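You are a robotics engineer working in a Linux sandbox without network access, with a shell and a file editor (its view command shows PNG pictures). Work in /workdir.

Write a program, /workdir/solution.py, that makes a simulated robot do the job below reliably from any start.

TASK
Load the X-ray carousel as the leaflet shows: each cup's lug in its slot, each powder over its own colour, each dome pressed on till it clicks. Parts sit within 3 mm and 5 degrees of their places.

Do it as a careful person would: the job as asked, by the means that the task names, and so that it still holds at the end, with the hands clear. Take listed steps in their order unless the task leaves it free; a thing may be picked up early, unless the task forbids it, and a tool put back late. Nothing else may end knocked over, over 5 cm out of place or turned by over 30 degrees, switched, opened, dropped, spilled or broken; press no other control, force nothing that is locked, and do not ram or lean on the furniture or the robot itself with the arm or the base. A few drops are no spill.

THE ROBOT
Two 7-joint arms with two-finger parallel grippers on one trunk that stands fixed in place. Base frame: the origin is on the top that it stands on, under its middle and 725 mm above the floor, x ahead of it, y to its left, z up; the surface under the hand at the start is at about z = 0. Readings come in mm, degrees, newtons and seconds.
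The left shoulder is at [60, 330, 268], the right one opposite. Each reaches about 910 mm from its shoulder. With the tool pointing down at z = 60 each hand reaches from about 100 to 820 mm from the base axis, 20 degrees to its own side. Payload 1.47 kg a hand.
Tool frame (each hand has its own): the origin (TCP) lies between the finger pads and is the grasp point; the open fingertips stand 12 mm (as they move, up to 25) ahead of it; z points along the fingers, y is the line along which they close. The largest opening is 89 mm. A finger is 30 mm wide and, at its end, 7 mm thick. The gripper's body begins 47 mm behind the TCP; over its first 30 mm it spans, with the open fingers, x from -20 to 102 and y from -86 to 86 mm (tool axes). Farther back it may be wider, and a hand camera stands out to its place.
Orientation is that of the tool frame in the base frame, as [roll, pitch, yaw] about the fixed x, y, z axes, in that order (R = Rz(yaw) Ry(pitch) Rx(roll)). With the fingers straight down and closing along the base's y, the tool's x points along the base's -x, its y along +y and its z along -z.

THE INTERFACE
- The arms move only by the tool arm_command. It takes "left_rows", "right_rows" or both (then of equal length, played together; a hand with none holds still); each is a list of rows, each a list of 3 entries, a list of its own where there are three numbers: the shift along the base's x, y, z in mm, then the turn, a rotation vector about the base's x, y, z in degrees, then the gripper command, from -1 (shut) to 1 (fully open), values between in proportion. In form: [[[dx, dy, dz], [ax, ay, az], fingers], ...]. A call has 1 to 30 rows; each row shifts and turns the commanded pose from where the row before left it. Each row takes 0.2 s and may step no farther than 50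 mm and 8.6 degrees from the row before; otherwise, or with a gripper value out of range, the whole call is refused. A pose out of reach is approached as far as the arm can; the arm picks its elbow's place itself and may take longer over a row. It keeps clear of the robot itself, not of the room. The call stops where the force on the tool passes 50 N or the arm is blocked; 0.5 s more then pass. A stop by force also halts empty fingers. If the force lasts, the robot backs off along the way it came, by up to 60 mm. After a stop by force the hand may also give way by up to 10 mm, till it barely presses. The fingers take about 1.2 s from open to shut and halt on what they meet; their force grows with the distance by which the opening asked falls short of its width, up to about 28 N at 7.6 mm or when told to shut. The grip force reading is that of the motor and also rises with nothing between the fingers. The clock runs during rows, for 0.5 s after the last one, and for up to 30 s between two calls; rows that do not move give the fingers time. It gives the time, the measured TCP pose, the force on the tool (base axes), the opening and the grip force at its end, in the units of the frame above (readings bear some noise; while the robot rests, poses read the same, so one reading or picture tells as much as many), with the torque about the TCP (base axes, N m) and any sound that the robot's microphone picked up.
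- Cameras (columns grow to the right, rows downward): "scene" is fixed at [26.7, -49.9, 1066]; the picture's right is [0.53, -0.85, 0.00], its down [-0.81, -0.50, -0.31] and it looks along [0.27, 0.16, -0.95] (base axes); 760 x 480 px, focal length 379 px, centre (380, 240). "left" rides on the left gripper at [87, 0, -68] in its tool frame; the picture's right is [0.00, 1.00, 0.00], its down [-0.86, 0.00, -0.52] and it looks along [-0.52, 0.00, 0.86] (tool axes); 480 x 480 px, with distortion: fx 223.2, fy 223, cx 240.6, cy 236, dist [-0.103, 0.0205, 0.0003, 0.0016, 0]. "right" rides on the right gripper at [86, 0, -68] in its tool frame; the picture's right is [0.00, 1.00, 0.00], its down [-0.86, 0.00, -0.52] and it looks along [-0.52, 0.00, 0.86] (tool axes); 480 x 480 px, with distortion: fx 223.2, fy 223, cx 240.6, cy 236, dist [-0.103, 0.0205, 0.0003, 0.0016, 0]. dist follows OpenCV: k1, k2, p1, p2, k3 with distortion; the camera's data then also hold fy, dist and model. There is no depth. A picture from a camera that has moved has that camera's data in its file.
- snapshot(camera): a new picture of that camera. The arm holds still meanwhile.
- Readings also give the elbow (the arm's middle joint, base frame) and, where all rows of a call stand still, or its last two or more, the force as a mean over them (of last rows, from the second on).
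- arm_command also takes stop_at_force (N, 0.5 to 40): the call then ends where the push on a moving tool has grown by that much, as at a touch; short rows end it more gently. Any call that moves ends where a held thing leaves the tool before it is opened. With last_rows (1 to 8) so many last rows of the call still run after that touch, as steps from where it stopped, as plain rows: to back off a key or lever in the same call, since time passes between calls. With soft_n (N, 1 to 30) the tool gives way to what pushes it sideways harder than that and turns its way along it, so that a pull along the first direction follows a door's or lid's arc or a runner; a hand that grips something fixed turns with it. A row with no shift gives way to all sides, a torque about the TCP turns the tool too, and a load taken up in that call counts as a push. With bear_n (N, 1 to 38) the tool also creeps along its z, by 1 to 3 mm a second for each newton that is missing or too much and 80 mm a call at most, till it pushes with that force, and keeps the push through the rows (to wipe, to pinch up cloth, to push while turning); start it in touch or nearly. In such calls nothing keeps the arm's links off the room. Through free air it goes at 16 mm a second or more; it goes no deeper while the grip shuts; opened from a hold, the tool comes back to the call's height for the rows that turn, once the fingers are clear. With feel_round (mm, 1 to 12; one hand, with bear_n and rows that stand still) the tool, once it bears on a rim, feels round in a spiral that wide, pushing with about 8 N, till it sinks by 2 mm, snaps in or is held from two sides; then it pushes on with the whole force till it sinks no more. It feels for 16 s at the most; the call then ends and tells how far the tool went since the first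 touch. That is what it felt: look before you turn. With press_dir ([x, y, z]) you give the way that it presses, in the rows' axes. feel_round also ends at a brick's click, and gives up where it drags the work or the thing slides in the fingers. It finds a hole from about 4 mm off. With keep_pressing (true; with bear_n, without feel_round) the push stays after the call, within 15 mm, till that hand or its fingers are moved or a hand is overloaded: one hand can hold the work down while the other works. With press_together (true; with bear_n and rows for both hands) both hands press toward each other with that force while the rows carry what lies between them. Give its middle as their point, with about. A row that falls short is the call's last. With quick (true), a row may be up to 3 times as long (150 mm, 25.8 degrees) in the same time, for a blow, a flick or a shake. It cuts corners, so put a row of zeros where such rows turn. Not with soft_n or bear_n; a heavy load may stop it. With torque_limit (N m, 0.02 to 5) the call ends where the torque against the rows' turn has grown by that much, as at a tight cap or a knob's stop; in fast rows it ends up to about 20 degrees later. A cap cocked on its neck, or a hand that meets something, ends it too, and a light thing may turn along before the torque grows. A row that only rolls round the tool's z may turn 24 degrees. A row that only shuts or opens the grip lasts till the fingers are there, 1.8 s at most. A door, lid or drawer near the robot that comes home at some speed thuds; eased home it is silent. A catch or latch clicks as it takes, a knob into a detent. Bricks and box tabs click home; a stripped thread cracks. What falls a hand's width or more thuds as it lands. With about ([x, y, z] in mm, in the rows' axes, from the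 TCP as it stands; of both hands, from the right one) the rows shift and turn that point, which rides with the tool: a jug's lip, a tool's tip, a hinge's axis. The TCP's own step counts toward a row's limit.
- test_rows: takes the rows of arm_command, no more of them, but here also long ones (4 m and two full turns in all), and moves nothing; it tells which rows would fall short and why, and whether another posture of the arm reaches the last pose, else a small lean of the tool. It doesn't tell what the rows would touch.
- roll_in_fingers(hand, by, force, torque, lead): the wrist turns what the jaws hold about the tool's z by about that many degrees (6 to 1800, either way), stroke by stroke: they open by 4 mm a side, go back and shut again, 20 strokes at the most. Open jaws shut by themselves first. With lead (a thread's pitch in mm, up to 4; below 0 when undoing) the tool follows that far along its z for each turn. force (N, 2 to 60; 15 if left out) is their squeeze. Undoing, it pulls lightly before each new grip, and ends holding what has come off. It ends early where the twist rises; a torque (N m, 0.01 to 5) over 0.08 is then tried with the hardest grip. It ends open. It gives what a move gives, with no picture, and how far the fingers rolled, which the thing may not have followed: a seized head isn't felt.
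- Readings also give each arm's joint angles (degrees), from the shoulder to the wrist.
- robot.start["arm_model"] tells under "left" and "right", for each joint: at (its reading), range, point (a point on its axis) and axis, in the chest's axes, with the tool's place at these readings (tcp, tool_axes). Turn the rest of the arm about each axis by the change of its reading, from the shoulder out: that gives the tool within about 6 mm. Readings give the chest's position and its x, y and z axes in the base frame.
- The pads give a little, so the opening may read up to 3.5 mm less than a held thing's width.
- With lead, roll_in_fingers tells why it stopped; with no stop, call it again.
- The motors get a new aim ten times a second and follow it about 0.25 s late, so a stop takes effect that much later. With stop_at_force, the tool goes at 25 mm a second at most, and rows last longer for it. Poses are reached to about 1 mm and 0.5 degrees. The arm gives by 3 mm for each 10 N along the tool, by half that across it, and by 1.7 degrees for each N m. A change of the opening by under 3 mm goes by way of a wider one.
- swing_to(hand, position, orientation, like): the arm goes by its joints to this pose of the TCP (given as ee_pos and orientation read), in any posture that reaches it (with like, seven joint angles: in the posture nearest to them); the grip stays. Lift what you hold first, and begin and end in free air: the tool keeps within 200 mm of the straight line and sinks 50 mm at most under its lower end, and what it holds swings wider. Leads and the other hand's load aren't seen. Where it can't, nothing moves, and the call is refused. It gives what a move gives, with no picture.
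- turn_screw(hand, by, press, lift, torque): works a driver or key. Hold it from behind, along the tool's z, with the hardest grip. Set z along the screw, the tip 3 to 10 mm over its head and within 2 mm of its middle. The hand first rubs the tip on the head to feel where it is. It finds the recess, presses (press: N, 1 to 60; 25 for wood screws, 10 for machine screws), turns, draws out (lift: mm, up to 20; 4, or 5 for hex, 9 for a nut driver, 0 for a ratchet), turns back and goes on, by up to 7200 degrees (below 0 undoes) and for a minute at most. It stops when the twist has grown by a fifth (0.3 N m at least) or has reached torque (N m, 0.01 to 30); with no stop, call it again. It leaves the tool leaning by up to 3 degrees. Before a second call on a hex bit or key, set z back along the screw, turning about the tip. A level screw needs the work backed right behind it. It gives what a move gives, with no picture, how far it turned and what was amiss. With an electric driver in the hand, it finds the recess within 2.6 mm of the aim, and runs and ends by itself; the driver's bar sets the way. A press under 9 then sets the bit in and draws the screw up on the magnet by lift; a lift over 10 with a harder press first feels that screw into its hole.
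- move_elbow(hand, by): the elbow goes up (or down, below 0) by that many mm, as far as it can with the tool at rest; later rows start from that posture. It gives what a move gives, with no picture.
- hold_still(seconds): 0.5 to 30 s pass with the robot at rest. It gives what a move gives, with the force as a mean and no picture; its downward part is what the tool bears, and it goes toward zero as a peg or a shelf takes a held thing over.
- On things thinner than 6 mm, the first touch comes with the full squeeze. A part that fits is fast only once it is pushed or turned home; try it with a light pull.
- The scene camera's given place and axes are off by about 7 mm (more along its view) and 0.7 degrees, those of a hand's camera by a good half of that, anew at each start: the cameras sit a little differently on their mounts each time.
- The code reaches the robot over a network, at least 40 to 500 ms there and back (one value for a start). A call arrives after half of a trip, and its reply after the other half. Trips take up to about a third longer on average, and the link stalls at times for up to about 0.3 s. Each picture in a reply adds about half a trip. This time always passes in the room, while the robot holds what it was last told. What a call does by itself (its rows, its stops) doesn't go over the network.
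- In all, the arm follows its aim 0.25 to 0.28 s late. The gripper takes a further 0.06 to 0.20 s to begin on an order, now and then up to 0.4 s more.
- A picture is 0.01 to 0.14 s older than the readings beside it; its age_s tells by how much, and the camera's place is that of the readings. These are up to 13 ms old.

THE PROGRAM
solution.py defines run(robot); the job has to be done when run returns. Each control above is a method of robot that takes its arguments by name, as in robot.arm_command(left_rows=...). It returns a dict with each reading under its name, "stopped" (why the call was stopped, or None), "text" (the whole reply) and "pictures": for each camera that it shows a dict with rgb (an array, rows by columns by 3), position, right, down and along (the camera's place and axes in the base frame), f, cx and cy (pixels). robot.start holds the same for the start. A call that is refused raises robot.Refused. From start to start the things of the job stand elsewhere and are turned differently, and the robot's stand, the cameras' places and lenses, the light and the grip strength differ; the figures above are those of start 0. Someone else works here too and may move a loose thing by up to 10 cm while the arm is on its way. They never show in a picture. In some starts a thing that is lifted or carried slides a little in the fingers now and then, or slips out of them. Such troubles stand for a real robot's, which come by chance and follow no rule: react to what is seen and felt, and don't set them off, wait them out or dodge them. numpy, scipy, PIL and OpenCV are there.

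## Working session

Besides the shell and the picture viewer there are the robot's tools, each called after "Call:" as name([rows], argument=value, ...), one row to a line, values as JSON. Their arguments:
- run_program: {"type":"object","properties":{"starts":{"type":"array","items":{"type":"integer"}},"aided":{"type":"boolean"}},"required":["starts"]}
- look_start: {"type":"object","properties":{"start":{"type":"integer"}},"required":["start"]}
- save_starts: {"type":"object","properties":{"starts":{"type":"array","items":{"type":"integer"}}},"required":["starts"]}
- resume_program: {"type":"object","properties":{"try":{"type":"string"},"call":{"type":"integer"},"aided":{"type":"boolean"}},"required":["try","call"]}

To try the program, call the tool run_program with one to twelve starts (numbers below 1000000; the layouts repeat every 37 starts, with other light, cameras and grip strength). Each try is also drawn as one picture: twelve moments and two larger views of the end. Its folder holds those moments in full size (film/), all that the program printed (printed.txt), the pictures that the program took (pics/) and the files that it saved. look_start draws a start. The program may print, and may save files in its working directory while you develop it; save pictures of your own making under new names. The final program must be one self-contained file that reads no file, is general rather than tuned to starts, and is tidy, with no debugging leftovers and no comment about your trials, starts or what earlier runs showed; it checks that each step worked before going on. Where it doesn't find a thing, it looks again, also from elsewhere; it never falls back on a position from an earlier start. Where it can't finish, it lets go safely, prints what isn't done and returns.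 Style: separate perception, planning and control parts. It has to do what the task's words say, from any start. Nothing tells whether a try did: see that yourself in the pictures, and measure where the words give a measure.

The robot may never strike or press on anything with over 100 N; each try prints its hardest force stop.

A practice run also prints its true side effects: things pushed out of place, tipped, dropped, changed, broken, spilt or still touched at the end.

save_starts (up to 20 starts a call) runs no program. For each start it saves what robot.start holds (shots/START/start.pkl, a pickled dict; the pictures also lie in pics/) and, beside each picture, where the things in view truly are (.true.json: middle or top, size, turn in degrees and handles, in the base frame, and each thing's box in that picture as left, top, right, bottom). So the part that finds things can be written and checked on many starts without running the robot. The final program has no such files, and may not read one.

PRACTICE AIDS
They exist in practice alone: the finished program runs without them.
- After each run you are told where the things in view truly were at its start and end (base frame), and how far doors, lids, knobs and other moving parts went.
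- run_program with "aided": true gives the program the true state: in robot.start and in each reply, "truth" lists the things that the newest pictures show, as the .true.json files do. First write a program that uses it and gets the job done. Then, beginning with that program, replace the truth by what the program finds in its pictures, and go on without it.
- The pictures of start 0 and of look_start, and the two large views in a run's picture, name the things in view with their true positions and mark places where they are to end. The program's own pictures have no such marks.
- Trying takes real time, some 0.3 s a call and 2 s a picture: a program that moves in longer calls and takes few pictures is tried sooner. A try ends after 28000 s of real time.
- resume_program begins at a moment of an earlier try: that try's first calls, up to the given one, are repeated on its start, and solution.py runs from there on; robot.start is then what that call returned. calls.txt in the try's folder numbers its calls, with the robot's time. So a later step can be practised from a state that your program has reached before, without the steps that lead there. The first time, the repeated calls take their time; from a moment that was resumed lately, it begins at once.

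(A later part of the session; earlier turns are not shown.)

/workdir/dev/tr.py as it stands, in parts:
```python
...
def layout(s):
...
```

```bash
cd /workdir; ls; ls src dev runs; cat src/1_geometry.py
```

```text
dev
m.png
pics
runs
shots
solution.py
src
start0
dev:
calR.npy
cv0.py
e1.py
e2.py
e3.py
e4.py
e5.py
g1.py
g2.py
g3.py
g4.py
g5.py
ld.py
sheet.py
sol_built.py
t1.py
tr.py
xlib.py

runs:
003_start3
004_start3
005_start3
006_start3
007_start40
007_start77
008_start3

src:
1_geometry.py
2_view.py
3_find.py
"""Load the X-ray carousel in the leaflet's order: four cups, four powders, four domes.

The file has five parts: geometry (sizes and frames), perception (pictures to poses),
planning (poses to grasps and paths), control (paths to robot calls) and the job.
Lengths are in mm, angles in degrees and forces in newtons.
"""
from dataclasses import dataclass, field
from typing import NamedTuple

import cv2
import numpy as np
from scipy.ndimage import gaussian_filter1d, maximum_filter
from scipy.spatial.transform import Rotation

# ======================================================================================
# Geometry
# ======================================================================================


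class Shape(NamedTuple):
    """One kind of part. Its frame lies in the middle of its foot; a cup's lug is on +x."""
    name: str
    radius: float
    height: float
    wall: float     # height of the straight wall by which it is gripped
    seat: float     # height of its foot over the bench when it is in place
    depth: float    # how far it slides into or over its mate
    free: float     # height over its foot that the fingertips must leave free


CUP = Shape("cup", radius=22, height=22, wall=16, seat=12, depth=6, free=7.8)
POWDER = Shape("powder", radius=15, height=14, wall=13, seat=29, depth=5, free=6.6)
DOME = Shape("dome", radius=22, height=25, wall=10, seat=28, depth=6, free=2.2)
STACK = (CUP, POWDER, DOME)

LUG_END, LUG_HALF_WIDTH, LUG_TOP = 30.0, 3.0, 6.0
PLATE_RADIUS, PLATE_TOP, KNOB_RADIUS, KNOB_TOP = 88.0, 12.0, 11.0, 38.0
RING_CIRCLE, RING_INNER, RING_OUTER, RING_TOP = 53.0, 23.0, 29.0, 18.0
STATIONS = {"red": 0.0, "blue": 90.0, "yellow": 180.0, "green": 270.0}
LEAFLET_HALF_WIDTH, LEAFLET_LENGTH, LEAFLET_SLOPE = 210.0, 298.0, 62.0

HANDS = ("left", "right")
OTHER = {"left": "right", "right": "left"}
SHOULDER = {"left": np.array([60.0, 330.0, 268.0]), "right": np.array([60.0, -330.0, 268.0])}
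UPPER_ARM, FOREARM, WRIST_OFFSET, WRIST_BACK = 298.0, 351.0, 76.0, 247.0
MAST = np.array([[0.0, 0.0, 115.0], [-200.0, 0.0, 850.0]])
MAST_PLATE = np.array([[-108.0, -30.0, 95.0], [82.0, 30.0, 120.0]])
MAST_FOOT_RADIUS, MAST_FOOT_TOP, FLANGE_RADIUS, FLANGE_TOP = 47.0, 95.0, 64.0, 12.0
FULL_GAP, FINGER_HALF_WIDTH = 89.0, 15.0
UP = np.array([0.0, 0.0, 1.0])


class Setback(Exception):
    """A step did not work; the job takes stock and tries again."""


def wrap(angle):
    return (angle + 180.0) % 360.0 - 180.0


def length(vectors):
    return np.linalg.norm(vectors, axis=-1)


def unit(vectors):
    return vectors / np.maximum(length(vectors), 1e-9)[..., None]


def heading(vectors):
    return np.degrees(np.arctan2(vectors[..., 1], vectors[..., 0]))


def direction(angles):
    radians = np.radians(angles)
    return np.stack([np.cos(radians), np.sin(radians), np.zeros_like(radians)], -1)


def frame(position=(0, 0, 0), turn=(0, 0, 0)):
    """Poses (4 x 4) from positions and rotation vectors; both may be arrays."""
    position, turn = np.broadcast_arrays(np.asarray(position, float), np.asarray(turn, float))
    pose = np.tile(np.eye(4), position.shape[:-1] + (1, 1))
    matrices = Rotation.from_rotvec(np.radians(turn.reshape(-1, 3))).as_matrix()
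    pose[..., :3, :3] = matrices.reshape(turn.shape[:-1] + (3, 3))
    pose[..., :3, 3] = position
    return pose


def upright(position=(0, 0, 0), yaw=0.0):
    return frame(position, np.multiply.outer(yaw, UP))


def origin(pose):
    return pose[..., :3, 3]


def yaw_of(pose):
    return heading(pose[..., :3, 0])


def tilt_of(pose):
    return np.degrees(np.arccos(np.clip(pose[..., 2, 2], -1, 1)))


def turn_between(start, end):
    return Rotation.from_matrix(end[:3, :3] @ start[:3, :3].T).as_rotvec(degrees=True)


def apply(pose, points):
    """Points (n x 3) carried by one pose or by an array of poses."""
    return points @ np.swapaxes(pose[..., :3, :3], -1, -2) + pose[..., None, :3, 3]


def circle(radius, z, step=15.0):
    return radius * direction(np.arange(0.0, 360.0, step)) + z * UP


def cylinder(radius, foot, top):
    return np.vstack([circle(radius, foot), circle(radius, top)])


def lattice(*axes):
    return np.stack(np.meshgrid(*axes, indexing="ij"), -1).reshape(-1, len(axes)).astype(float)


def leaflet_point(across, up):
    """Points of the printed sheet. The leaflet's frame is mid foot edge, with y to the back."""
    slope = np.radians(LEAFLET_SLOPE)
    return np.stack(np.broadcast_arrays(across, up * np.cos(slope), up * np.sin(slope)), -1)


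def station_frame(colour, z=0.0):
    """A station in the carousel's frame; its x runs out through the slot."""
    return upright(yaw=STATIONS[colour]) @ frame([RING_CIRCLE, 0, z])


def fingertip(gap):
    """How far the fingertips stand ahead of the TCP at this opening."""
    return np.interp(gap, [0, 30, 44, 60, 75, FULL_GAP], [24.8, 24.7, 23.5, 21.1, 17.3, 12.3])


@dataclass(eq=False)
class Part:
    """A loose part as it was last seen."""
    shape: Shape
    pose: np.ndarray
    colour: str = ""
    lug_seen: bool = False
    score: float = 0.0
    failures: int = 0

    def __str__(self):
        return f"{self.colour} {self.shape.name}".strip()


@dataclass
class World:
    """All that is known about the bench."""
    leaflet: np.ndarray = None
    carousel: np.ndarray = None
    parts: list = field(default_factory=list)
    loaded: dict = field(default_factory=lambda: dict.fromkeys(STATIONS, 0))

    def seat(self, colour, shape):
        return self.carousel @ station_frame(colour, shape.seat)

    def stack_top(self, colour):
        return max([RING_TOP] + [shape.seat + shape.height for shape in STACK[:self.loaded[colour]]])

    def stations_for(self, part):
        """The stations that take this part next."""
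        return [colour for colour, count in self.loaded.items()
                if count == STACK.index(part.shape) and part.colour in ("", colour)]
```

```bash
cd /workdir; cat src/2_view.py
```

```text
# ======================================================================================
# Perception
# ======================================================================================

GREY = np.array([0.3, 0.45, 0.25])
HUES = {"red": 3.0, "yellow": 46.0, "green": 135.0, "blue": 217.0}
CHROMA = {"red": np.array([1.0, -0.5, -0.5]), "yellow": np.array([0.5, 0.5, -1.0]),
          "green": np.array([-0.7, 1.0, -0.3]), "blue": np.array([-1.0, 0.0, 1.0])}


def read(image, pixels):
    """Interpolated values of an image at pixel places; zero outside it."""
    flat = np.clip(pixels, -9, 9999).astype(np.float32).reshape(-1, pixels.shape[-2], 2)
    return cv2.remap(image, flat, None, cv2.INTER_LINEAR).reshape(pixels.shape[:-1] + image.shape[2:])


class View:
    """A white-balanced picture, its camera's pose, and the pixels known to be hidden."""

    def __init__(self, picture, pose):
        self.pose = pose
        self.focal = np.array([picture["f"], picture.get("fy", picture["f"])])
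        self.centre = np.array([picture["cx"], picture["cy"]])
        self.distortion = np.asarray(picture.get("dist", np.zeros(5)), float)
        rgb = picture["rgb"].astype(np.float32)
        some = rgb[::4, ::4].reshape(-1, 3) + 1
        some = some[some.sum(1) >= np.median(some.sum(1))]
        cast = np.median(some / some.mean(1, keepdims=True), 0)
        self.rgb = rgb / np.clip(cast, 0.75, 1.3)
        self.grey = (self.rgb @ GREY).astype(np.float32)
        self.clear = np.ones(self.grey.shape, np.float32)

    def pixels(self, points):
        """Pixel places of points that are given in the camera's frame."""
        k1, k2, p1, p2, k3 = self.distortion
        depth = np.maximum(points[..., 2], 0.15 * length(points))
        x, y = points[..., 0] / depth, points[..., 1] / depth
        r2 = x * x + y * y
        gain = 1 + r2 * (k1 + r2 * (k2 + r2 * k3)) + 99 * (points[..., 2] <= 0)
        return self.centre + self.focal * np.stack(
            [x * gain + 2 * p1 * x * y + p2 * (r2 + 2 * x * x),
             y * gain + 2 * p2 * x * y + p1 * (r2 + 2 * y * y)], -1)

    def project(self, points):
        return self.pixels((points - origin(self.pose)) @ self.pose[:3, :3])

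    def on_plane(self, pixels, z):
        """Where the rays of these pixels meet the level plane at height z."""
        flat = ((np.reshape(pixels, (-1, 1, 2)) - self.centre) / self.focal).astype(float)
        flat = cv2.undistortPoints(flat, np.eye(3), self.distortion)[:, 0]
        rays = np.c_[flat, np.ones(len(flat))] @ self.pose[:3, :3].T
        eye = origin(self.pose)
        return eye + rays * ((z - eye[2]) / np.minimum(rays[:, 2:], -0.01))

    def scale(self, points):
        """Pixels to the mm at these points."""
        return self.focal[0] / length(points - origin(self.pose))

    def shows(self, points):
        return read(self.clear, self.project(points)) > 0.99

    def hide(self, points):
        """Mark the outline of a convex body as hidden."""
        ahead = points[(points - origin(self.pose)) @ self.pose[:3, 2] > 1]
        if len(ahead) > 2:
            corners = np.clip(self.project(ahead), -9999, 9999).round().astype(np.int32)
            cv2.fillConvexPoly(self.clear, cv2.convexHull(corners), 0)

    def hide_rod(self, start, end, radius):
        ball = radius * unit(lattice(*[[-1, -0.4, 0.4, 1]] * 3))
        knots = np.linspace(start, end, 5)
        for one, other in zip(knots, knots[1:]):
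            self.hide(np.vstack([one + ball, other + ball]))

    def colour_map(self, colour):
        """How surely (0 to 1) each pixel has this colour."""
        hue, saturation, value = cv2.split(cv2.cvtColor(self.rgb, cv2.COLOR_RGB2HSV))
        vivid = np.clip((saturation * value / (value + 15) - 0.15) / 0.12, 0, 1)
        return (vivid * np.clip((26 - np.abs(wrap(hue - HUES[colour]))) / 8, 0, 1)).astype(np.float32)

    def edge_field(self):
        """Edge directions as doubled angles (two channels), of length 1 where an edge is sure."""
        smooth = cv2.GaussianBlur(np.log(self.grey + 25), (0, 0), 0.7)
        gx, gy = (cv2.Sobel(smooth, cv2.CV_32F, dx, 1 - dx) / 8 for dx in (1, 0))
        power = gx * gx + gy * gy
        noise = 6 * float(np.median(power)) + 0.008 ** 2
        return np.dstack([gx * gx - gy * gy, 2 * gx * gy]) * (self.clear / (power + noise))[..., None]


def camera_pose(picture):
    pose = frame(picture["position"])
    axes = np.array([picture["right"], picture["down"], picture["along"]]).T
    pose[:3, :3] = Rotation.from_matrix(axes).as_matrix()
    return pose


def hide_gripper(view, tool, gap, margin):
    """Mask the hand that carries the camera."""
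    tip, half = fingertip(gap), FINGER_HALF_WIDTH + margin
    for side in (-1, 1):
        inner = gap / 2 - margin / 2
        view.hide(apply(tool, np.vstack([
            lattice([-half, half], [side * inner, side * (gap / 2 + 7 + margin)], [tip + margin]),
            lattice([-half, half], [side * inner, side * (gap / 2 + 16 + margin)], [tip - 44])])))
        view.hide(apply(tool, np.vstack([
            lattice([-half, half], [side * inner, side * (gap / 2 + 26 + margin)], [tip - 42 + margin]),
            lattice([-half, half], [side * (gap / 2 + 4), side * (gap / 2 + 50)], [-66])])))
    view.hide(apply(tool, lattice([10, 37 + margin], np.linspace(-90, 90, 13), [-50 + margin, -80])))


def hide_stand(view):
    """Mask the mast and the arms' columns."""
    view.hide(cylinder(MAST_FOOT_RADIUS + 4, 0, MAST_FOOT_TOP))
    view.hide(lattice(*(MAST_PLATE + [[-4], [4]]).T))
    view.hide_rod(*MAST, 22)
    for shoulder in SHOULDER.values():
        foot = shoulder * [1, 1, 0]
        view.hide(foot + cylinder(FLANGE_RADIUS + 3, 0, FLANGE_TOP))
        view.hide(foot + lattice([-105, 0], [-30, 30], [0, 60]))
        view.hide_rod(foot + 50 * UP, shoulder, 52)


def hide_arm(view, hand, elbow, tool):
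    wrist, palm, camera = apply(tool, np.array([[0, 0, -WRIST_BACK], [0, 0, -45], [92, 0, -78]]))
    view.hide_rod(SHOULDER[hand], elbow, 85)
    view.hide_rod(elbow, wrist, 80)
    view.hide_rod(wrist, palm, 68)
    view.hide_rod(palm, camera, 26)


def hide_leaflet(view, leaflet):
    across, up = lattice(np.linspace(-1, 1, 9) * (LEAFLET_HALF_WIDTH + 10),
                         np.linspace(-8, LEAFLET_LENGTH + 10, 7)).T
    view.hide(apply(leaflet, leaflet_point(across, up) - [0, 6, 0]))


def hide_part(view, shape, pose, margin):
    view.hide(apply(pose, cylinder(shape.radius + margin, -margin, shape.height)))
    if shape is CUP:
        half = LUG_HALF_WIDTH + margin
        view.hide(apply(pose, lattice([0, LUG_END + margin], [-half, half], [-margin, LUG_TOP])))


# ---- Outlines of the things, and fitting them to the edges in a picture -----------------

class Edges(NamedTuple):
    """Points on edges. Across a signed edge, rgb @ channel grows in the direction outward."""
    points: np.ndarray
    tangents: np.ndarray
    outward: np.ndarray
    channel: np.ndarray
    signed: np.ndarray


def edge(points, tangents, outward, channel=None):
    """An edge from its points; without a channel it may be light to dark or dark to light."""
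    columns = np.broadcast_arrays(points, tangents, outward, GREY if channel is None else channel)
    return Edges(*columns, np.full(len(points), channel is not None))


def join(edges):
    return Edges(*map(np.concatenate, zip(*edges)))


def rim(eye, radius, z, facing=(-1, 1), channel=None, angles=None, centre=np.zeros(3)):
    """The stretch of a level circle whose outer side faces the eye by a cosine in this range."""
    outward = direction(np.arange(0, 360, 10.0) if angles is None else angles)
    points = centre + radius * outward + z * UP
    cosine = (unit(eye - points) * outward).sum(1)
    keep = (cosine >= facing[0]) & (cosine <= facing[1])
    return edge(points[keep], np.cross(UP, outward[keep]), outward[keep], channel)


def lug_outline(eye):
    """The edges of the lug that part a face turned to the eye from one turned away."""
    low, high = np.array([[CUP.radius, -LUG_HALF_WIDTH, 0], [LUG_END, LUG_HALF_WIDTH, LUG_TOP]])
    middle, half, axes = (low + high) / 2, (high - low) / 2, np.eye(3)
    edges = []
    for along in range(3):
        for first, second in lattice([-1, 1], [-1, 1]):
            faces = first * axes[along - 1], second * axes[along - 2]
            centre = middle + half * sum(faces)
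            if (faces[0] @ (eye - centre) > 0) != (faces[1] @ (eye - centre) > 0):
                points = centre + np.outer([-0.6, -0.2, 0.2, 0.6], half * axes[along])
                edges.append(edge(points[~behind_cup(points, eye)], axes[along], sum(faces), GREY))
    return join(edges)


def behind_cup(points, eye):
    """Whether the cup's body hides these points of its own frame from the eye."""
    rays = eye - points
    reach = (CUP.wall - points[..., 2]) / np.maximum(rays[..., 2], 1)
    nearest = -(points * rays)[..., :2].sum(-1) / np.maximum(length(rays[..., :2]) ** 2, 1)
    passing = points + rays * np.clip(nearest, 0, reach)[..., None]
    return length(passing[..., :2]) < CUP.radius - 0.3


def glass_outline(eye):
    """The skyline of a dome's glass, which is half an ellipsoid."""
    centre, size = 10.0 * UP, np.array([20.0, 20.0, 14.6])
    sight = (eye - centre) / size
    distance, sight = length(sight), unit(sight)
    side = unit(np.cross(UP, sight + [1e-6, 0, 0]))
    around = circle(1, 0, 10.0)[:, :2] @ [side, np.cross(sight, side)]
    points = sight / distance + np.sqrt(1 - distance ** -2) * around
    keep = points[:, 2] > 0.15
    return edge(centre + size * points[keep], size * np.cross(sight, around[keep]), around[keep])


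def part_outline(shape, eye, colour="", lug=False):
    """The edges of a part that show from the eye, all in the part's frame."""
    if shape is CUP:
        edges = [rim(eye, 22.0, 0.3, (0.15, 1)), rim(eye, 21.9, 16.0, (-0.35, 1)),
                 rim(eye, 18.0, 21.2, (-1, 0.15)), rim(eye, 16.2, 21.8, (-0.1, 1)),
                 rim(eye, 15.5, 17.0, (-1, -0.15))] + ([lug_outline(eye)] if lug else [])
    elif shape is POWDER:
        gain, loss = (CHROMA[colour], -CHROMA[colour]) if colour else (None, None)
        edges = [rim(eye, 13.0, 14.0, channel=loss), rim(eye, 15.0, 12.0, (0.2, 1), gain),
                 rim(eye, 15.0, 5.0, (0.2, 1), loss), rim(eye, 14.9, 13.3, (-1, 0))]
    else:
        edges = [rim(eye, 21.8, 0.2, (0.05, 1), GREY), rim(eye, 21.7, 10.0, (-1, 0), GREY),
                 rim(eye, 20.0, 10.0, (0.1, 1), -GREY), glass_outline(eye)]
    return join(edges)


def carousel_outline(eye):
    edges = [rim(eye, PLATE_RADIUS, 10.3, (-1, 0), GREY, np.arange(0, 360, 5.0))]
    for colour, angle in STATIONS.items():
        ring = {"angles": angle + np.arange(20, 341, 8.0), "centre": RING_CIRCLE * direction(angle)}
        edges += [rim(eye, RING_OUTER, RING_TOP, (-1, 1), -CHROMA[colour], **ring),
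                  rim(eye, RING_INNER, RING_TOP, (0, 1), CHROMA[colour], **ring)]
    return join(edges)


def eye_in(pose, view):
    return origin(np.linalg.inv(pose) @ view.pose)


def trace(view, edges, seen_as):
    """Pixel places and outward normals of edges whose frame has the pose seen_as in the camera."""
    pixels, along, out = (view.pixels(apply(seen_as, edges.points + 0.05 * step))
                          for step in (0, edges.tangents, edges.outward))
    normals = unit((along - pixels)[..., ::-1] * [1, -1])
    return pixels, normals * np.where(((out - pixels) * normals).sum(-1) < 0, -1, 1)[..., None]


def doubled(normals):
    x, y = normals[..., 0], normals[..., 1]
    return np.stack([x * x - y * y, 2 * x * y], -1)


def outline_score(view, edge_field, edges, poses):
    """How well (up to 1) the picture's edges run along an outline at each of these poses."""
    pixels, normals = trace(view, edges, np.linalg.inv(view.pose) @ poses)
    return (read(edge_field, pixels) * doubled(normals)).sum(-1).mean(-1)


def match_edges(view, edges, seen_as, reach):
    """Search across each edge point for the picture's edge; gives points, pixels and normals."""
    pixels, normals = trace(view, edges, seen_as)
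    steps = np.arange(-reach - 2, reach + 2.01, 0.25)
    lines = pixels[:, None] + normals[:, None] * steps[:, None]
    signal = (read(view.rgb, lines) * edges.channel[:, None]).sum(-1)
    slope = 4 * gaussian_filter1d(signal, 2.5, axis=1, order=1)[:, 7:-7]
    slope, steps = np.where(edges.signed[:, None], slope, np.abs(slope)), steps[8:-8]
    before, here, after = slope[:, :-2], slope[:, 1:-1], slope[:, 2:]
    peaks = here * ((here >= before) & (here > after) & (here > 1.0))
    best = np.arange(len(pixels)), (peaks * np.exp(-(steps / reach) ** 2)).argmax(1)
    bend = np.minimum((before - 2 * here + after)[best], -1e-6)
    shift = steps[best[1]] + 0.125 * (before - after)[best] / bend
    shown = read(view.clear, lines[:, 8:-8]).min(1) > 0.99
    found = shown & (peaks[best] > 0)
    return edges.points[found], (pixels + normals * shift[:, None])[found], normals[found], shown.sum()


class Fit(NamedTuple):
    values: np.ndarray
    share: float    # of the outline in sight that lies on an edge, in the worst view
    count: int      # outline points that lie on an edge, in the worst view


def fit_outline(views, outline, seen_as, spread, reaches=(4, 3, 2, 2)):
    """Fit the values for which the poses seen_as(values), one a view, put an outline on its edges.

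    The values start at zero, and spread tells how far from zero each may well be.
    """
    def errors(values):
        return [((view.pixels(apply(pose, points)) - pixels) * normals).sum(1)
                for view, pose, (points, pixels, normals, _) in zip(views, seen_as(values), matches)]

    values, prior = np.zeros(len(spread)), np.diag(np.asarray(spread, float) ** -2)
    for reach in reaches:
        matches = [match_edges(view, outline(origin(np.linalg.inv(pose))), pose, reach)
                   for view, pose in zip(views, seen_as(values))]
        error = np.concatenate(errors(values))
        slopes = np.array([np.concatenate(errors(values + 0.01 * axis)) - error
                           for axis in np.eye(len(values))]) / 0.01
        step = np.zeros(len(values))
        for width in reach * np.array([1, 0.5, 0.25, 0.25]):
            weighted = slopes / (1 + ((error + step @ slopes) / width) ** 2)
            step = -np.linalg.solve(weighted @ slopes.T + prior, weighted @ error + prior @ values)
        values = values + step
    counts = np.array([(np.abs(error) < 0.9).sum() for error in errors(values)])
    return Fit(values, (counts / np.maximum([match[3] for match in matches], 1)).min(), counts.min())


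def fit_pose(view, outline, pose, spread, reaches=(4, 3, 2, 2)):
    """Refine a pose; spread is given for shifts along and turns about its own axes, 0 for none."""
    free = np.flatnonzero(spread)

    def moved(values):
        return pose @ frame(*(values @ np.eye(6)[free]).reshape(2, 3))

    to_camera = np.linalg.inv(view.pose)
    fit = fit_outline([view], outline, lambda values: [to_camera @ moved(values)],
                      np.take(spread, free), reaches)
    return moved(fit.values), fit
```

```bash
cd /workdir; cat src/3_find.py; cat dev/ld.py dev/tr.py dev/t1.py
```

```text
# ---- The leaflet ------------------------------------------------------------------------

# The leaflet's drawings as ellipses: across, up, half width, half height, darkness.
LEAFLET_DRAWINGS = ((-135, 192, 61, 41, 1.0), (-1, 185, 54, 40, 0.45), (133, 184, 53, 38, 0.45),
                    (-135, 52, 51, 37, 0.4), (0, 68, 61, 41, 0.8), (133, 67, 52, 52, 0.8))


def leaflet_darkness(across, up):
    darkness = 0.35 * ((up > 270) & (across < 40))
    for centre, level, half_width, half_height, dark in LEAFLET_DRAWINGS:
        radius = np.hypot((across - centre) / half_width, (up - level) / half_height)
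        darkness = darkness + dark * np.clip((1 - radius) / 0.2 + 0.5, 0, 1)
    return darkness


def leaflet_match(view, yaw, feet, step):
    """Correlation of the leaflet's print with a view, for a grid of foot points with rows across it."""
    dark = cv2.GaussianBlur(-np.log(view.grey + 15), (0, 0), 0.2 * step)
    layers = np.dstack([view.clear, view.clear * dark, view.clear * dark * dark])
    across = np.arange(-(204 // step), 204 // step + 1) * step
    rows = np.arange(10, 295, max(step, 15))
    plain, printed, squared = 0, 0, 0
    for up in rows:
        seen = read(layers, view.project(feet + apply(upright(yaw=yaw), leaflet_point([0], up))))
        darkness = leaflet_darkness(across, up)[None]
        plain, printed, squared = (
            total + cv2.filter2D(seen.astype(float), -1, darkness ** power, borderType=cv2.BORDER_CONSTANT)
            for power, total in enumerate((plain, printed, squared)))
    count = plain[..., 0] + 1e-3
    covariance = printed[..., 1] - printed[..., 0] * plain[..., 1] / count
    print_spread = squared[..., 0] - printed[..., 0] ** 2 / count + 1
    view_spread = plain[..., 2] - plain[..., 1] ** 2 / count + 0.02 * count
    return covariance / np.sqrt(print_spread * np.abs(view_spread)), count / (len(rows) * len(across))


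def find_leaflet(views):
    """The pose of the leaflet, which faces the robot, or None."""
    def search(centre, yaws, half_width, half_depth, step):
        best = (-1, None)
        across = np.arange(-half_width - 205, half_width + 205, step)
        grid = lattice(np.arange(-half_depth, half_depth, step), across, [0])[:, [1, 0, 2]]
        for yaw in yaws:
            feet = apply(upright(centre, yaw), grid).reshape(-1, len(across), 3)
            matches = (leaflet_match(view, yaw, feet, step) for view in views)
            score = sum(correlation ** 3 * shown for correlation, shown in matches)
            score = score * (np.abs(across) <= half_width)
            if score.max() > best[0]:
                best = score.max(), upright(feet.reshape(-1, 3)[score.argmax()], yaw)
        return best

    _, pose = search([480, 0, 0], np.arange(-156, -23, 6), 520, 260, 13)
    score, pose = search(origin(pose), yaw_of(pose) + np.arange(-5, 5.1, 1.25), 24, 24, 4)
    return pose if score > 0.15 else None


# ---- The carousel -----------------------------------------------------------------------

def spot_carousel(view):
    """A rough pose of the carousel from its four coloured rings, or None."""
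    step = 2.5
    xs, ys = np.arange(-150, 850, step), np.arange(-800, 800, step)
    ground = lattice(xs, ys, [RING_TOP]).reshape(len(xs), len(ys), 3)
    pixels = view.project(ground)
    clear = read(view.clear, pixels)
    radius = length(lattice(*[np.arange(-17, 18) * step] * 2)).reshape(35, 35)
    band = (np.abs(radius - (RING_INNER + RING_OUTER) / 2) < 3).astype(np.float32)
    beside = (np.abs(radius - 39) < 3).astype(np.float32)
    kernel = band / band.sum() - beside / beside.sum()
    pad = int(RING_CIRCLE / step) + 2
    rings = {colour: np.pad(np.sqrt(np.clip(cv2.filter2D(
        read(view.colour_map(colour), pixels) * clear, -1, kernel), 0, 1)), pad) for colour in STATIONS}
    best = (1.5, None)
    for yaw in np.arange(0, 360, 3.0):
        score = 0
        for colour, angle in STATIONS.items():
            i, j, _ = pad + np.round(RING_CIRCLE * direction(yaw + angle) / step).astype(int)
            score = score + rings[colour][i:i + len(xs), j:j + len(ys)]
        if score.max() > best[0]:
            best = score.max(), upright(ground.reshape(-1, 3)[score.argmax()] * [1, 1, 0], yaw)
    return best[1]


def hide_load(view, carousel, world):
    """Mask what stands over the carousel's rings."""
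    view.hide(apply(carousel, cylinder(KNOB_RADIUS + 1, RING_TOP, KNOB_TOP)))
    for colour, count in world.loaded.items():
        for shape in STACK[:count]:
            body = cylinder(shape.radius, max(shape.seat, RING_TOP), shape.seat + shape.wall)
            crown = circle(0.8 * shape.radius, shape.seat + shape.height)
            view.hide(apply(carousel @ station_frame(colour), np.vstack([body, crown])))


def find_carousel(view, world, calibrated):
    """The carousel's pose in a view, or None. It is sought first where it was last seen."""
    def refine(guess):
        clear = view.clear.copy()
        hide_load(view, guess, world)
        pose, fit = fit_pose(view, carousel_outline, guess, (5, 5, 0 if calibrated else 5, 0, 0, 5),
                             (6, 4, 3, 2, 2))
        view.clear = clear
        return upright(origin(pose) * [1, 1, 0], yaw_of(pose)) if fit.share > 0.6 and fit.count > 35 else None

    pose = None if world.carousel is None else refine(world.carousel)
    if pose is None and (guess := spot_carousel(view)) is not None:
        pose = refine(guess)
    return pose


def calibrate_camera(views, carousel, world):
    """The correction of a hand camera's mount under which all its views show one carousel.

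    Gives that correction and the carousel's pose, or None where the views do not agree.
    """
    def unpack(values):
        return frame(values[:3], values[3:6]), carousel @ upright([*values[6:8], 0], values[8])

    def seen_as(values):
        correction, pose = unpack(values)
        return [np.linalg.inv(view.pose @ correction) @ pose for view in views]

    for view in views:
        hide_load(view, carousel, world)
    fit = fit_outline(views, carousel_outline, seen_as, (4, 4, 4, 0.5, 0.5, 0.5, 8, 8, 4),
                      (9, 7, 5, 4, 3, 2, 2))
    return unpack(fit.values) if fit.share > 0.7 and fit.count > 40 else None


# ---- The parts --------------------------------------------------------------------------

def find_lug(view, pose):
    """The turn of a cup about its own axis that puts its x on the black lug, or None."""
    angles = np.arange(0, 360, 2.0)
    spots = apply(upright(yaw=angles), lattice([24.5, 26.5, 28.5], [-1.5, 1.5], [LUG_TOP - 1]))
    pixels = view.project(apply(pose, spots))
    shown = (read(view.clear, pixels) > 0.99) & ~behind_cup(spots, eye_in(pose, view))
    light = (read(view.grey, pixels) * (shown + 0.01)).sum(1) / (shown + 0.01).sum(1)
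    beside = np.minimum(np.roll(light, 10), np.roll(light, -10))
    contrast = gaussian_filter1d((1 - light / (beside + 1)).clip(0) * (shown.sum(1) >= 2), 2, mode="wrap")
    return angles[contrast.argmax()] if contrast.max() > 0.3 else None


def scan_outline(view, edge_field, shape, z=0.0):
    """Foot points at height z where the outline of an upright part fits the picture."""
    tile, pad = 32, 80
    padded = cv2.copyMakeBorder(edge_field, *[pad, pad + tile] * 2, cv2.BORDER_CONSTANT)
    rows, columns = view.grey.shape
    scores = np.zeros((rows + tile, columns + tile), np.float32)
    corners = lattice(range(0, columns, tile), range(0, rows, tile)).astype(int)
    for corner, point in zip(corners, view.on_plane(corners + tile // 2, z + shape.wall)):
        left, top = corner
        if length(point - [350, 0, 0]) > 1000 or view.scale(point) < 0.3 \
                or not view.clear[top:top + tile, left:left + tile].any():
            continue
        pose = frame(point - shape.wall * UP)
        pixels, normals = trace(view, part_outline(shape, eye_in(pose, view)), np.linalg.inv(view.pose) @ pose)
        starts = corner + pad + np.clip(np.round(pixels - corner - tile // 2), -pad, pad).astype(int)
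        total = sum(padded[v:v + tile, u:u + tile] @ weight for (u, v), weight in zip(starts, doubled(normals)))
        scores[top:top + tile, left:left + tile] = total / len(starts)
    peaks = np.argwhere((scores > 0.25) & (scores == maximum_filter(scores, 7)))
    peaks = peaks[np.argsort(-scores[tuple(peaks.T)])[:40]]
    return view.on_plane(peaks[:, ::-1], z + shape.wall) - shape.wall * UP if len(peaks) else []


def tones(view, shape, pose):
    """What tells the parts apart: the colour on top, and the top's and the wall's lightness."""
    def lightness(points):
        return np.median(read(view.grey, view.project(apply(pose, points))))

    top = np.vstack([circle(radius, shape.wall, 30.0) for radius in (4, 9)])
    rgb = np.median(read(view.rgb, view.project(apply(pose, top))), 0)
    hue, saturation, value = cv2.cvtColor(rgb[None, None], cv2.COLOR_RGB2HSV)[0, 0]
    colour = min(HUES, key=lambda name: abs(wrap(hue - HUES[name])))
    vivid = saturation * value / (value + 15) > 0.27 and abs(wrap(hue - HUES[colour])) < 25
    front = direction(heading(eye_in(pose, view)) + np.arange(-70, 71, 10.0))
    bench = lightness(circle(shape.radius + 14, shape.wall / 2)) + 1
    return colour if vivid else "", lightness(top) / bench, \
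        lightness((shape.radius - 0.8) * front + 0.65 * shape.wall * UP) / bench


def identify(view, edge_field, shape, pose):
    """The part of this shape that stands about at this pose, measured closely, or None."""
    colour, top, wall = tones(view, shape, pose)
    if bool(colour) != (shape is POWDER) or (shape is CUP and min(top, wall) < 0.6) \
            or (shape is DOME and wall > 0.6):
        return None
    pose, fit = fit_pose(view, lambda eye: part_outline(shape, eye, colour), pose, (2, 2, 0, 0, 0, 0), (2, 1.5))
    score = outline_score(view, edge_field, part_outline(shape, eye_in(pose, view)), pose)
    part = Part(shape, pose, colour, score=score)
    part.dbg = (round(float(top), 2), round(float(wall), 2), round(float(fit.share), 2))
    if shape is CUP:
        turn = find_lug(view, pose)
        part.lug_seen = turn is not None
        part.pose = pose @ upright(yaw=turn if part.lug_seen else heading(-eye_in(pose, view)))
    return part if score > 0.3 else None


def find_parts(view):
    """All parts that stand upright on the bench in the clear part of a view."""
    edge_field = view.edge_field()
    found = [identify(view, edge_field, shape, frame(point))
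             for shape in STACK for point in scan_outline(view, edge_field, shape)]
    parts = []
    for part in sorted(filter(None, found), key=lambda part: -part.score):
        if all(length(origin(part.pose) - origin(other.pose)) > part.shape.radius + other.shape.radius - 6
               for other in parts):
            parts.append(part)
    return parts


import glob,sys,types,time,pickle
from tr import *
def _load():
    src=''.join(open(f).read() for f in sorted(glob.glob('/workdir/src/[1-8]_*.py')))
    open('/workdir/dev/sol_built.py','w').write(src)
_load()
from sol_built import *
import sol_built as S
np.set_printoptions(suppress=True,precision=2,linewidth=200)
def tool_of(d,h):
    T=frame(d[h+'_ee_pos']); T[:3,:3]=Rotation.from_euler('xyz',d[h+'_orientation'],degrees=True).as_matrix(); return T
def start_views(d):
    out={}
    for c,p in d['pictures'].items():
        v=View(p,camera_pose(p)); hide_stand(v)
        for h in HANDS:
            if h==c: hide_gripper(v,tool_of(d,h),d[h+'_finger_gap'],5)
            else: hide_arm(v,h,np.array(d[h+'_elbow']),tool_of(d,h))
        out[c]=v
    return out
def true_leaflet(L):
    l=[t for t in L if t['kind']=='leaflet'][0]; return upright([*l['xy'],0],l['yaw'])@frame([0,-96,0])
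def true_carousel(L):
    l=[t for t in L if t['kind']=='carousel'][0]; return upright([*l['xy'],0],l['yaw']+45)
def draw(v):
    im=v.rgb[:,:,::-1].clip(0,255).copy(); im[v.clear<.5]=im[v.clear<.5]*.7+[60,0,0]; return im.astype('uint8')
import json,os,pickle,numpy as np
def layout(s):
    T={}
    for q in sorted(int(d) for d in os.listdir('/workdir/shots')):
        if q%37==s%37:
            for c in ['scene','left','right']:
                for t in json.load(open(f'/workdir/shots/{q}/pics/000_{c}.true.json'))['things']: T[(t['name'],tuple(t['centre']))]=t
    out=[]
    for t in T.values():
        t=dict(t); n=t['name']; t['kind']='cup' if 'cup' in n else 'dome' if 'dome' in n else 'carousel' if 'carou' in n else n.split()[0]
        a=np.radians(t['yaw']); t['xy']=np.array(t['centre'][:2])-(4*np.array([np.cos(a),np.sin(a)]) if t['kind']=='cup' else 0); out.append(t)
    return out
def start(s): return pickle.load(open(f'/workdir/shots/{s}/start.pkl','rb'))
from ld import *
for s in range(40):
    d=start(s); vs=start_views(d); L=layout(s); t0=time.time(); lf=find_leaflet(list(vs.values())); t1=time.time()
    e=np.linalg.inv(true_leaflet(L))@lf if lf is not None else np.eye(4)*99
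    o=f'{s} leaf {origin(e)[:2].round()} {yaw_of(e):.0f} {t1-t0:.1f}s |'
    for c,v in vs.items():
        hide_leaflet(v,true_leaflet(L)); p=find_carousel(v,World(),False)
        if p is None: o+=f' {c} -({int(v.shows(apply(true_carousel(L),circle(53,18))).mean()*100)}%)'
        else: e=np.linalg.inv(true_carousel(L))@p; o+=f' {c} {length(origin(e)):.0f},{yaw_of(e):.0f}'
    print(o,f'{time.time()-t1:.1f}s')
```

View /workdir/start0/pics/000_scene.png

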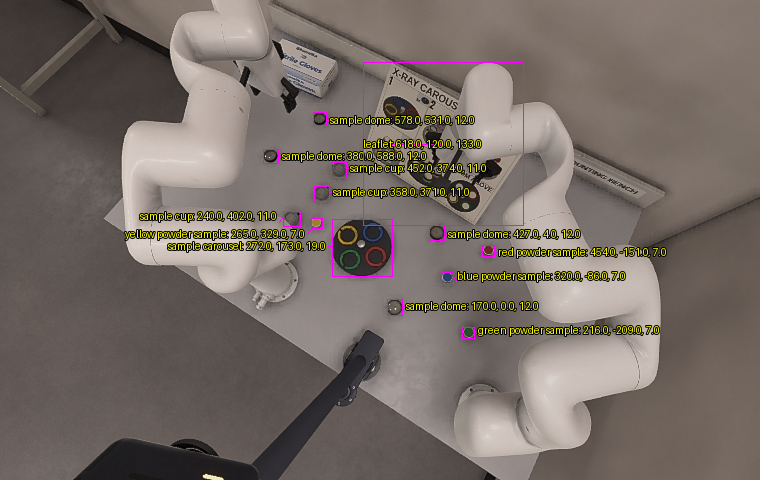

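```bash
cd /workdir; cat dev/xlib.py; cat dev/sheet.py; python3 -c "
import sys; sys.path.insert(0,'dev')
from tr import *
for t in layout(0): print({k:v for k,v in t.items()})
"
```

```text
import numpy as np, pickle, time, os
from scipy.spatial.transform import Rotation as Rot
SH={'left':np.array([60.,330.]),'right':np.array([60.,-330.])}
def wrap(a): return (a+180)%360-180
def Rtool(psi,tilt=0):
    c,s=np.cos(np.radians(psi)),np.sin(np.radians(psi))
    return np.array([[c,s,0],[s,-c,0],[0,0,-1.]])@Rot.from_euler('y',tilt,degrees=True).as_matrix()
class X:
    def __init__(s,robot):
        s.r=robot; s.last=robot.start; s.g={'left':1,'right':1}; s.shots=[]; s.truth=robot.start.get('truth')
    def pose(s,h): return np.array(s.last[h+'_ee_pos']),Rot.from_euler('xyz',s.last[h+'_orientation'],degrees=True).as_matrix()
    def az(s,h,p): d=np.array(p[:2])-SH[h]; return np.degrees(np.arctan2(d[1],d[0]))
    def show(s,h,tag=''):
        if not getattr(s,"verbose",0): return
        l=s.last; print(tag,h,'t',l['t'],l[h+'_ee_pos'],l[h+'_orientation'],'F',l[h+'_force'],'gap',l[h+'_finger_gap'],l[h+'_grasp_force'],'J',l[h+'_joint angles'],'stop',l['stopped'],{k:v for k,v in l.items() if 'sound' in k or 'hear' in k})
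    def cmd(s,h,rows,**k):
        for i in range(0,len(rows),30):
            s.last=s.r.arm_command(**{h+'_rows':rows[i:i+30]},**k)
            if s.last['stopped']: print("STOP",s.last["stopped"][:70]); break
        return s.last
    def rows(s,h,p,psi,tilt=0,step=35):
        p0,R0=s.pose(h); p=np.array(p,float)
        psi0=np.degrees(np.arctan2(R0[0,1],-R0[1,1])); t0=np.degrees(np.arcsin(R0[2,0]))
        a0,a1=s.az(h,p0),s.az(h,p)
        dpsi=(a1+wrap(psi-a1))-(a0+wrap(psi0-a0))
        n=int(max(np.linalg.norm(p-p0)/step,np.hypot(dpsi,tilt-t0)/7.5))+1
        out=[];Rp=R0
        for i in range(1,n+1):
            R=Rtool(psi0+dpsi*i/n,t0+(tilt-t0)*i/n)
            out.append([((p-p0)/n).tolist(),Rot.from_matrix(R@Rp.T).as_rotvec(degrees=True).tolist(),s.g[h]]);Rp=R
        return out
    def go(s,h,p,psi,tilt=0,step=35,**k):
        s.cmd(h,s.rows(h,p,psi,tilt,step)+[[[0,0,0],[0,0,0],s.g[h]]],**k); s.show(h,f'go {np.round(p,1)} {psi:.0f} {tilt}')
    def grip(s,h,mm):
        s.g[h]=float(np.clip(mm/89*2-1,-1,1)); s.cmd(h,[[[0,0,0],[0,0,0],s.g[h]]]*2); s.show(h,f'grip {mm}')
    def snap(s,c,tag=''):
        r=s.r.snapshot(camera=c); s.shots.append(dict(tag=tag,cam=c,pic=r['pictures'][c],read={k:v for k,v in r.items() if k!='pictures'},last={k:v for k,v in s.last.items() if k!='pictures'}))
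        pickle.dump(s.shots,open('shots.pkl','wb')); s.truth=r.get('truth'); return r
    def view(s,h,c,psi,z,tilt=0,back=0,tag=''):
        u=np.array([np.cos(np.radians(psi)),np.sin(np.radians(psi))])
        s.go(h,[*(np.array(c[:2])+back*u),z],psi,tilt); s.snap(h,tag)
import cv2,numpy as np,pickle,sys
S=pickle.load(open(sys.argv[1]+'/shots.pkl','rb')); tags=sys.argv[2].split(','); o=[]
for i,s in enumerate(S):
    if s['tag'] in tags or str(i) in tags:
        c=s['pic']['rgb'][180:380,145:345,::-1][::-1,::-1]; c=cv2.resize((255*(c/255.)**0.7).astype('uint8'),(360,360),interpolation=cv2.INTER_CUBIC)
        cv2.putText(c,f"{i} {s['tag']}",(5,350),0,.6,(255,0,255),1); o.append(c)
while len(o)%4: o.append(0*o[0])
cv2.imwrite('/workdir/m.png',np.vstack([np.hstack(o[i:i+4]) for i in range(0,len(o),4)]))
{'name': 'sample carousel', 'centre': [272.0, 173.0, 19.0], 'size': [176.0, 176.0, 38.0], 'yaw': -142.0, 'tilt': 0, 'foot_top_z': [0.0, 38.0], 'box': [306, -13, 482, 103], 'kind': 'carousel', 'xy': array([272., 173.])}
{'name': 'blue powder sample', 'centre': [320.0, -86.0, 7.0], 'size': [30.0, 30.0, 14.0], 'yaw': -103.0, 'tilt': 0, 'foot_top_z': [0.0, 14.0], 'box': [138, 39, 170, 73], 'kind': 'blue', 'xy': array([320., -86.])}
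{'name': 'sample cup', 'centre': [358.0, 371.0, 11.0], 'size': [52.0, 44.0, 22.0], 'yaw': -8.0, 'tilt': 0, 'foot_top_z': [0.0, 22.0], 'kind': 'cup', 'xy': array([354.03892773, 371.5566924 ])}
{'name': 'red powder sample', 'centre': [454.0, -151.0, 7.0], 'size': [30.0, 30.0, 14.0], 'yaw': 129.0, 'tilt': 0, 'foot_top_z': [0.0, 14.0], 'box': [113, 159, 138, 183], 'kind': 'red', 'xy': array([ 454., -151.])}
{'name': 'sample cup', 'centre': [452.0, 374.0, 11.0], 'size': [52.0, 44.0, 22.0], 'yaw': 93.0, 'tilt': 0, 'foot_top_z': [0.0, 22.0], 'box': [459, 157, 492, 190], 'kind': 'cup', 'xy': array([452.20934382, 370.00548186])}
{'name': 'green powder sample', 'centre': [216.0, -209.0, 7.0], 'size': [30.0, 30.0, 14.0], 'yaw': 126.0, 'tilt': 0, 'foot_top_z': [0.0, 14.0], 'kind': 'green', 'xy': array([ 216., -209.])}
{'name': 'sample cup', 'centre': [240.0, 402.0, 11.0], 'size': [52.0, 44.0, 22.0], 'yaw': -17.0, 'tilt': 0, 'foot_top_z': [0.0, 22.0], 'kind': 'cup', 'xy': array([236.17478098, 403.16948682])}
{'name': 'yellow powder sample', 'centre': [265.0, 329.0, 7.0], 'size': [30.0, 30.0, 14.0], 'yaw': 9.0, 'tilt': 0, 'foot_top_z': [0.0, 14.0], 'kind': 'yellow', 'xy': array([265., 329.])}
{'name': 'sample dome', 'centre': [578.0, 531.0, 12.0], 'size': [44.0, 44.0, 24.0], 'yaw': 172.0, 'tilt': 0, 'foot_top_z': [0.0, 25.0], 'kind': 'dome', 'xy': array([578., 531.])}
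{'name': 'sample dome', 'centre': [380.0, 588.0, 12.0], 'size': [44.0, 44.0, 24.0], 'yaw': 174.0, 'tilt': 0, 'foot_top_z': [0.0, 25.0], 'kind': 'dome', 'xy': array([380., 588.])}
{'name': 'sample dome', 'centre': [170.0, 0.0, 12.0], 'size': [44.0, 44.0, 24.0], 'yaw': 20.0, 'tilt': 0, 'foot_top_z': [0.0, 25.0], 'kind': 'dome', 'xy': array([170.,   0.])}
{'name': 'sample dome', 'centre': [427.0, 4.0, 12.0], 'size': [44.0, 44.0, 24.0], 'yaw': 27.0, 'tilt': 0, 'foot_top_z': [0.0, 25.0], 'box': [217, 131, 251, 166], 'kind': 'dome', 'xy': array([427.,   4.])}
{'name': 'leaflet', 'centre': [618.0, 120.0, 133.0], 'size': [420.0, 193.0, 265.0], 'yaw': -94.0, 'tilt': 0, 'foot_top_z': [0.0, 265.0], 'box': [133, 204, 492, 419], 'kind': 'leaflet', 'xy': array([618., 120.])}
{'name': 'box of nitrile gloves', 'centre': [700.0, 680.0, 33.0], 'size': [215.0, 122.0, 66.0], 'yaw': -86.0, 'tilt': 0, 'foot_top_z': [0.0, 66.0], 'box': [483, 296, 492, 316], 'kind': 'box', 'xy': array([700., 680.])}
```

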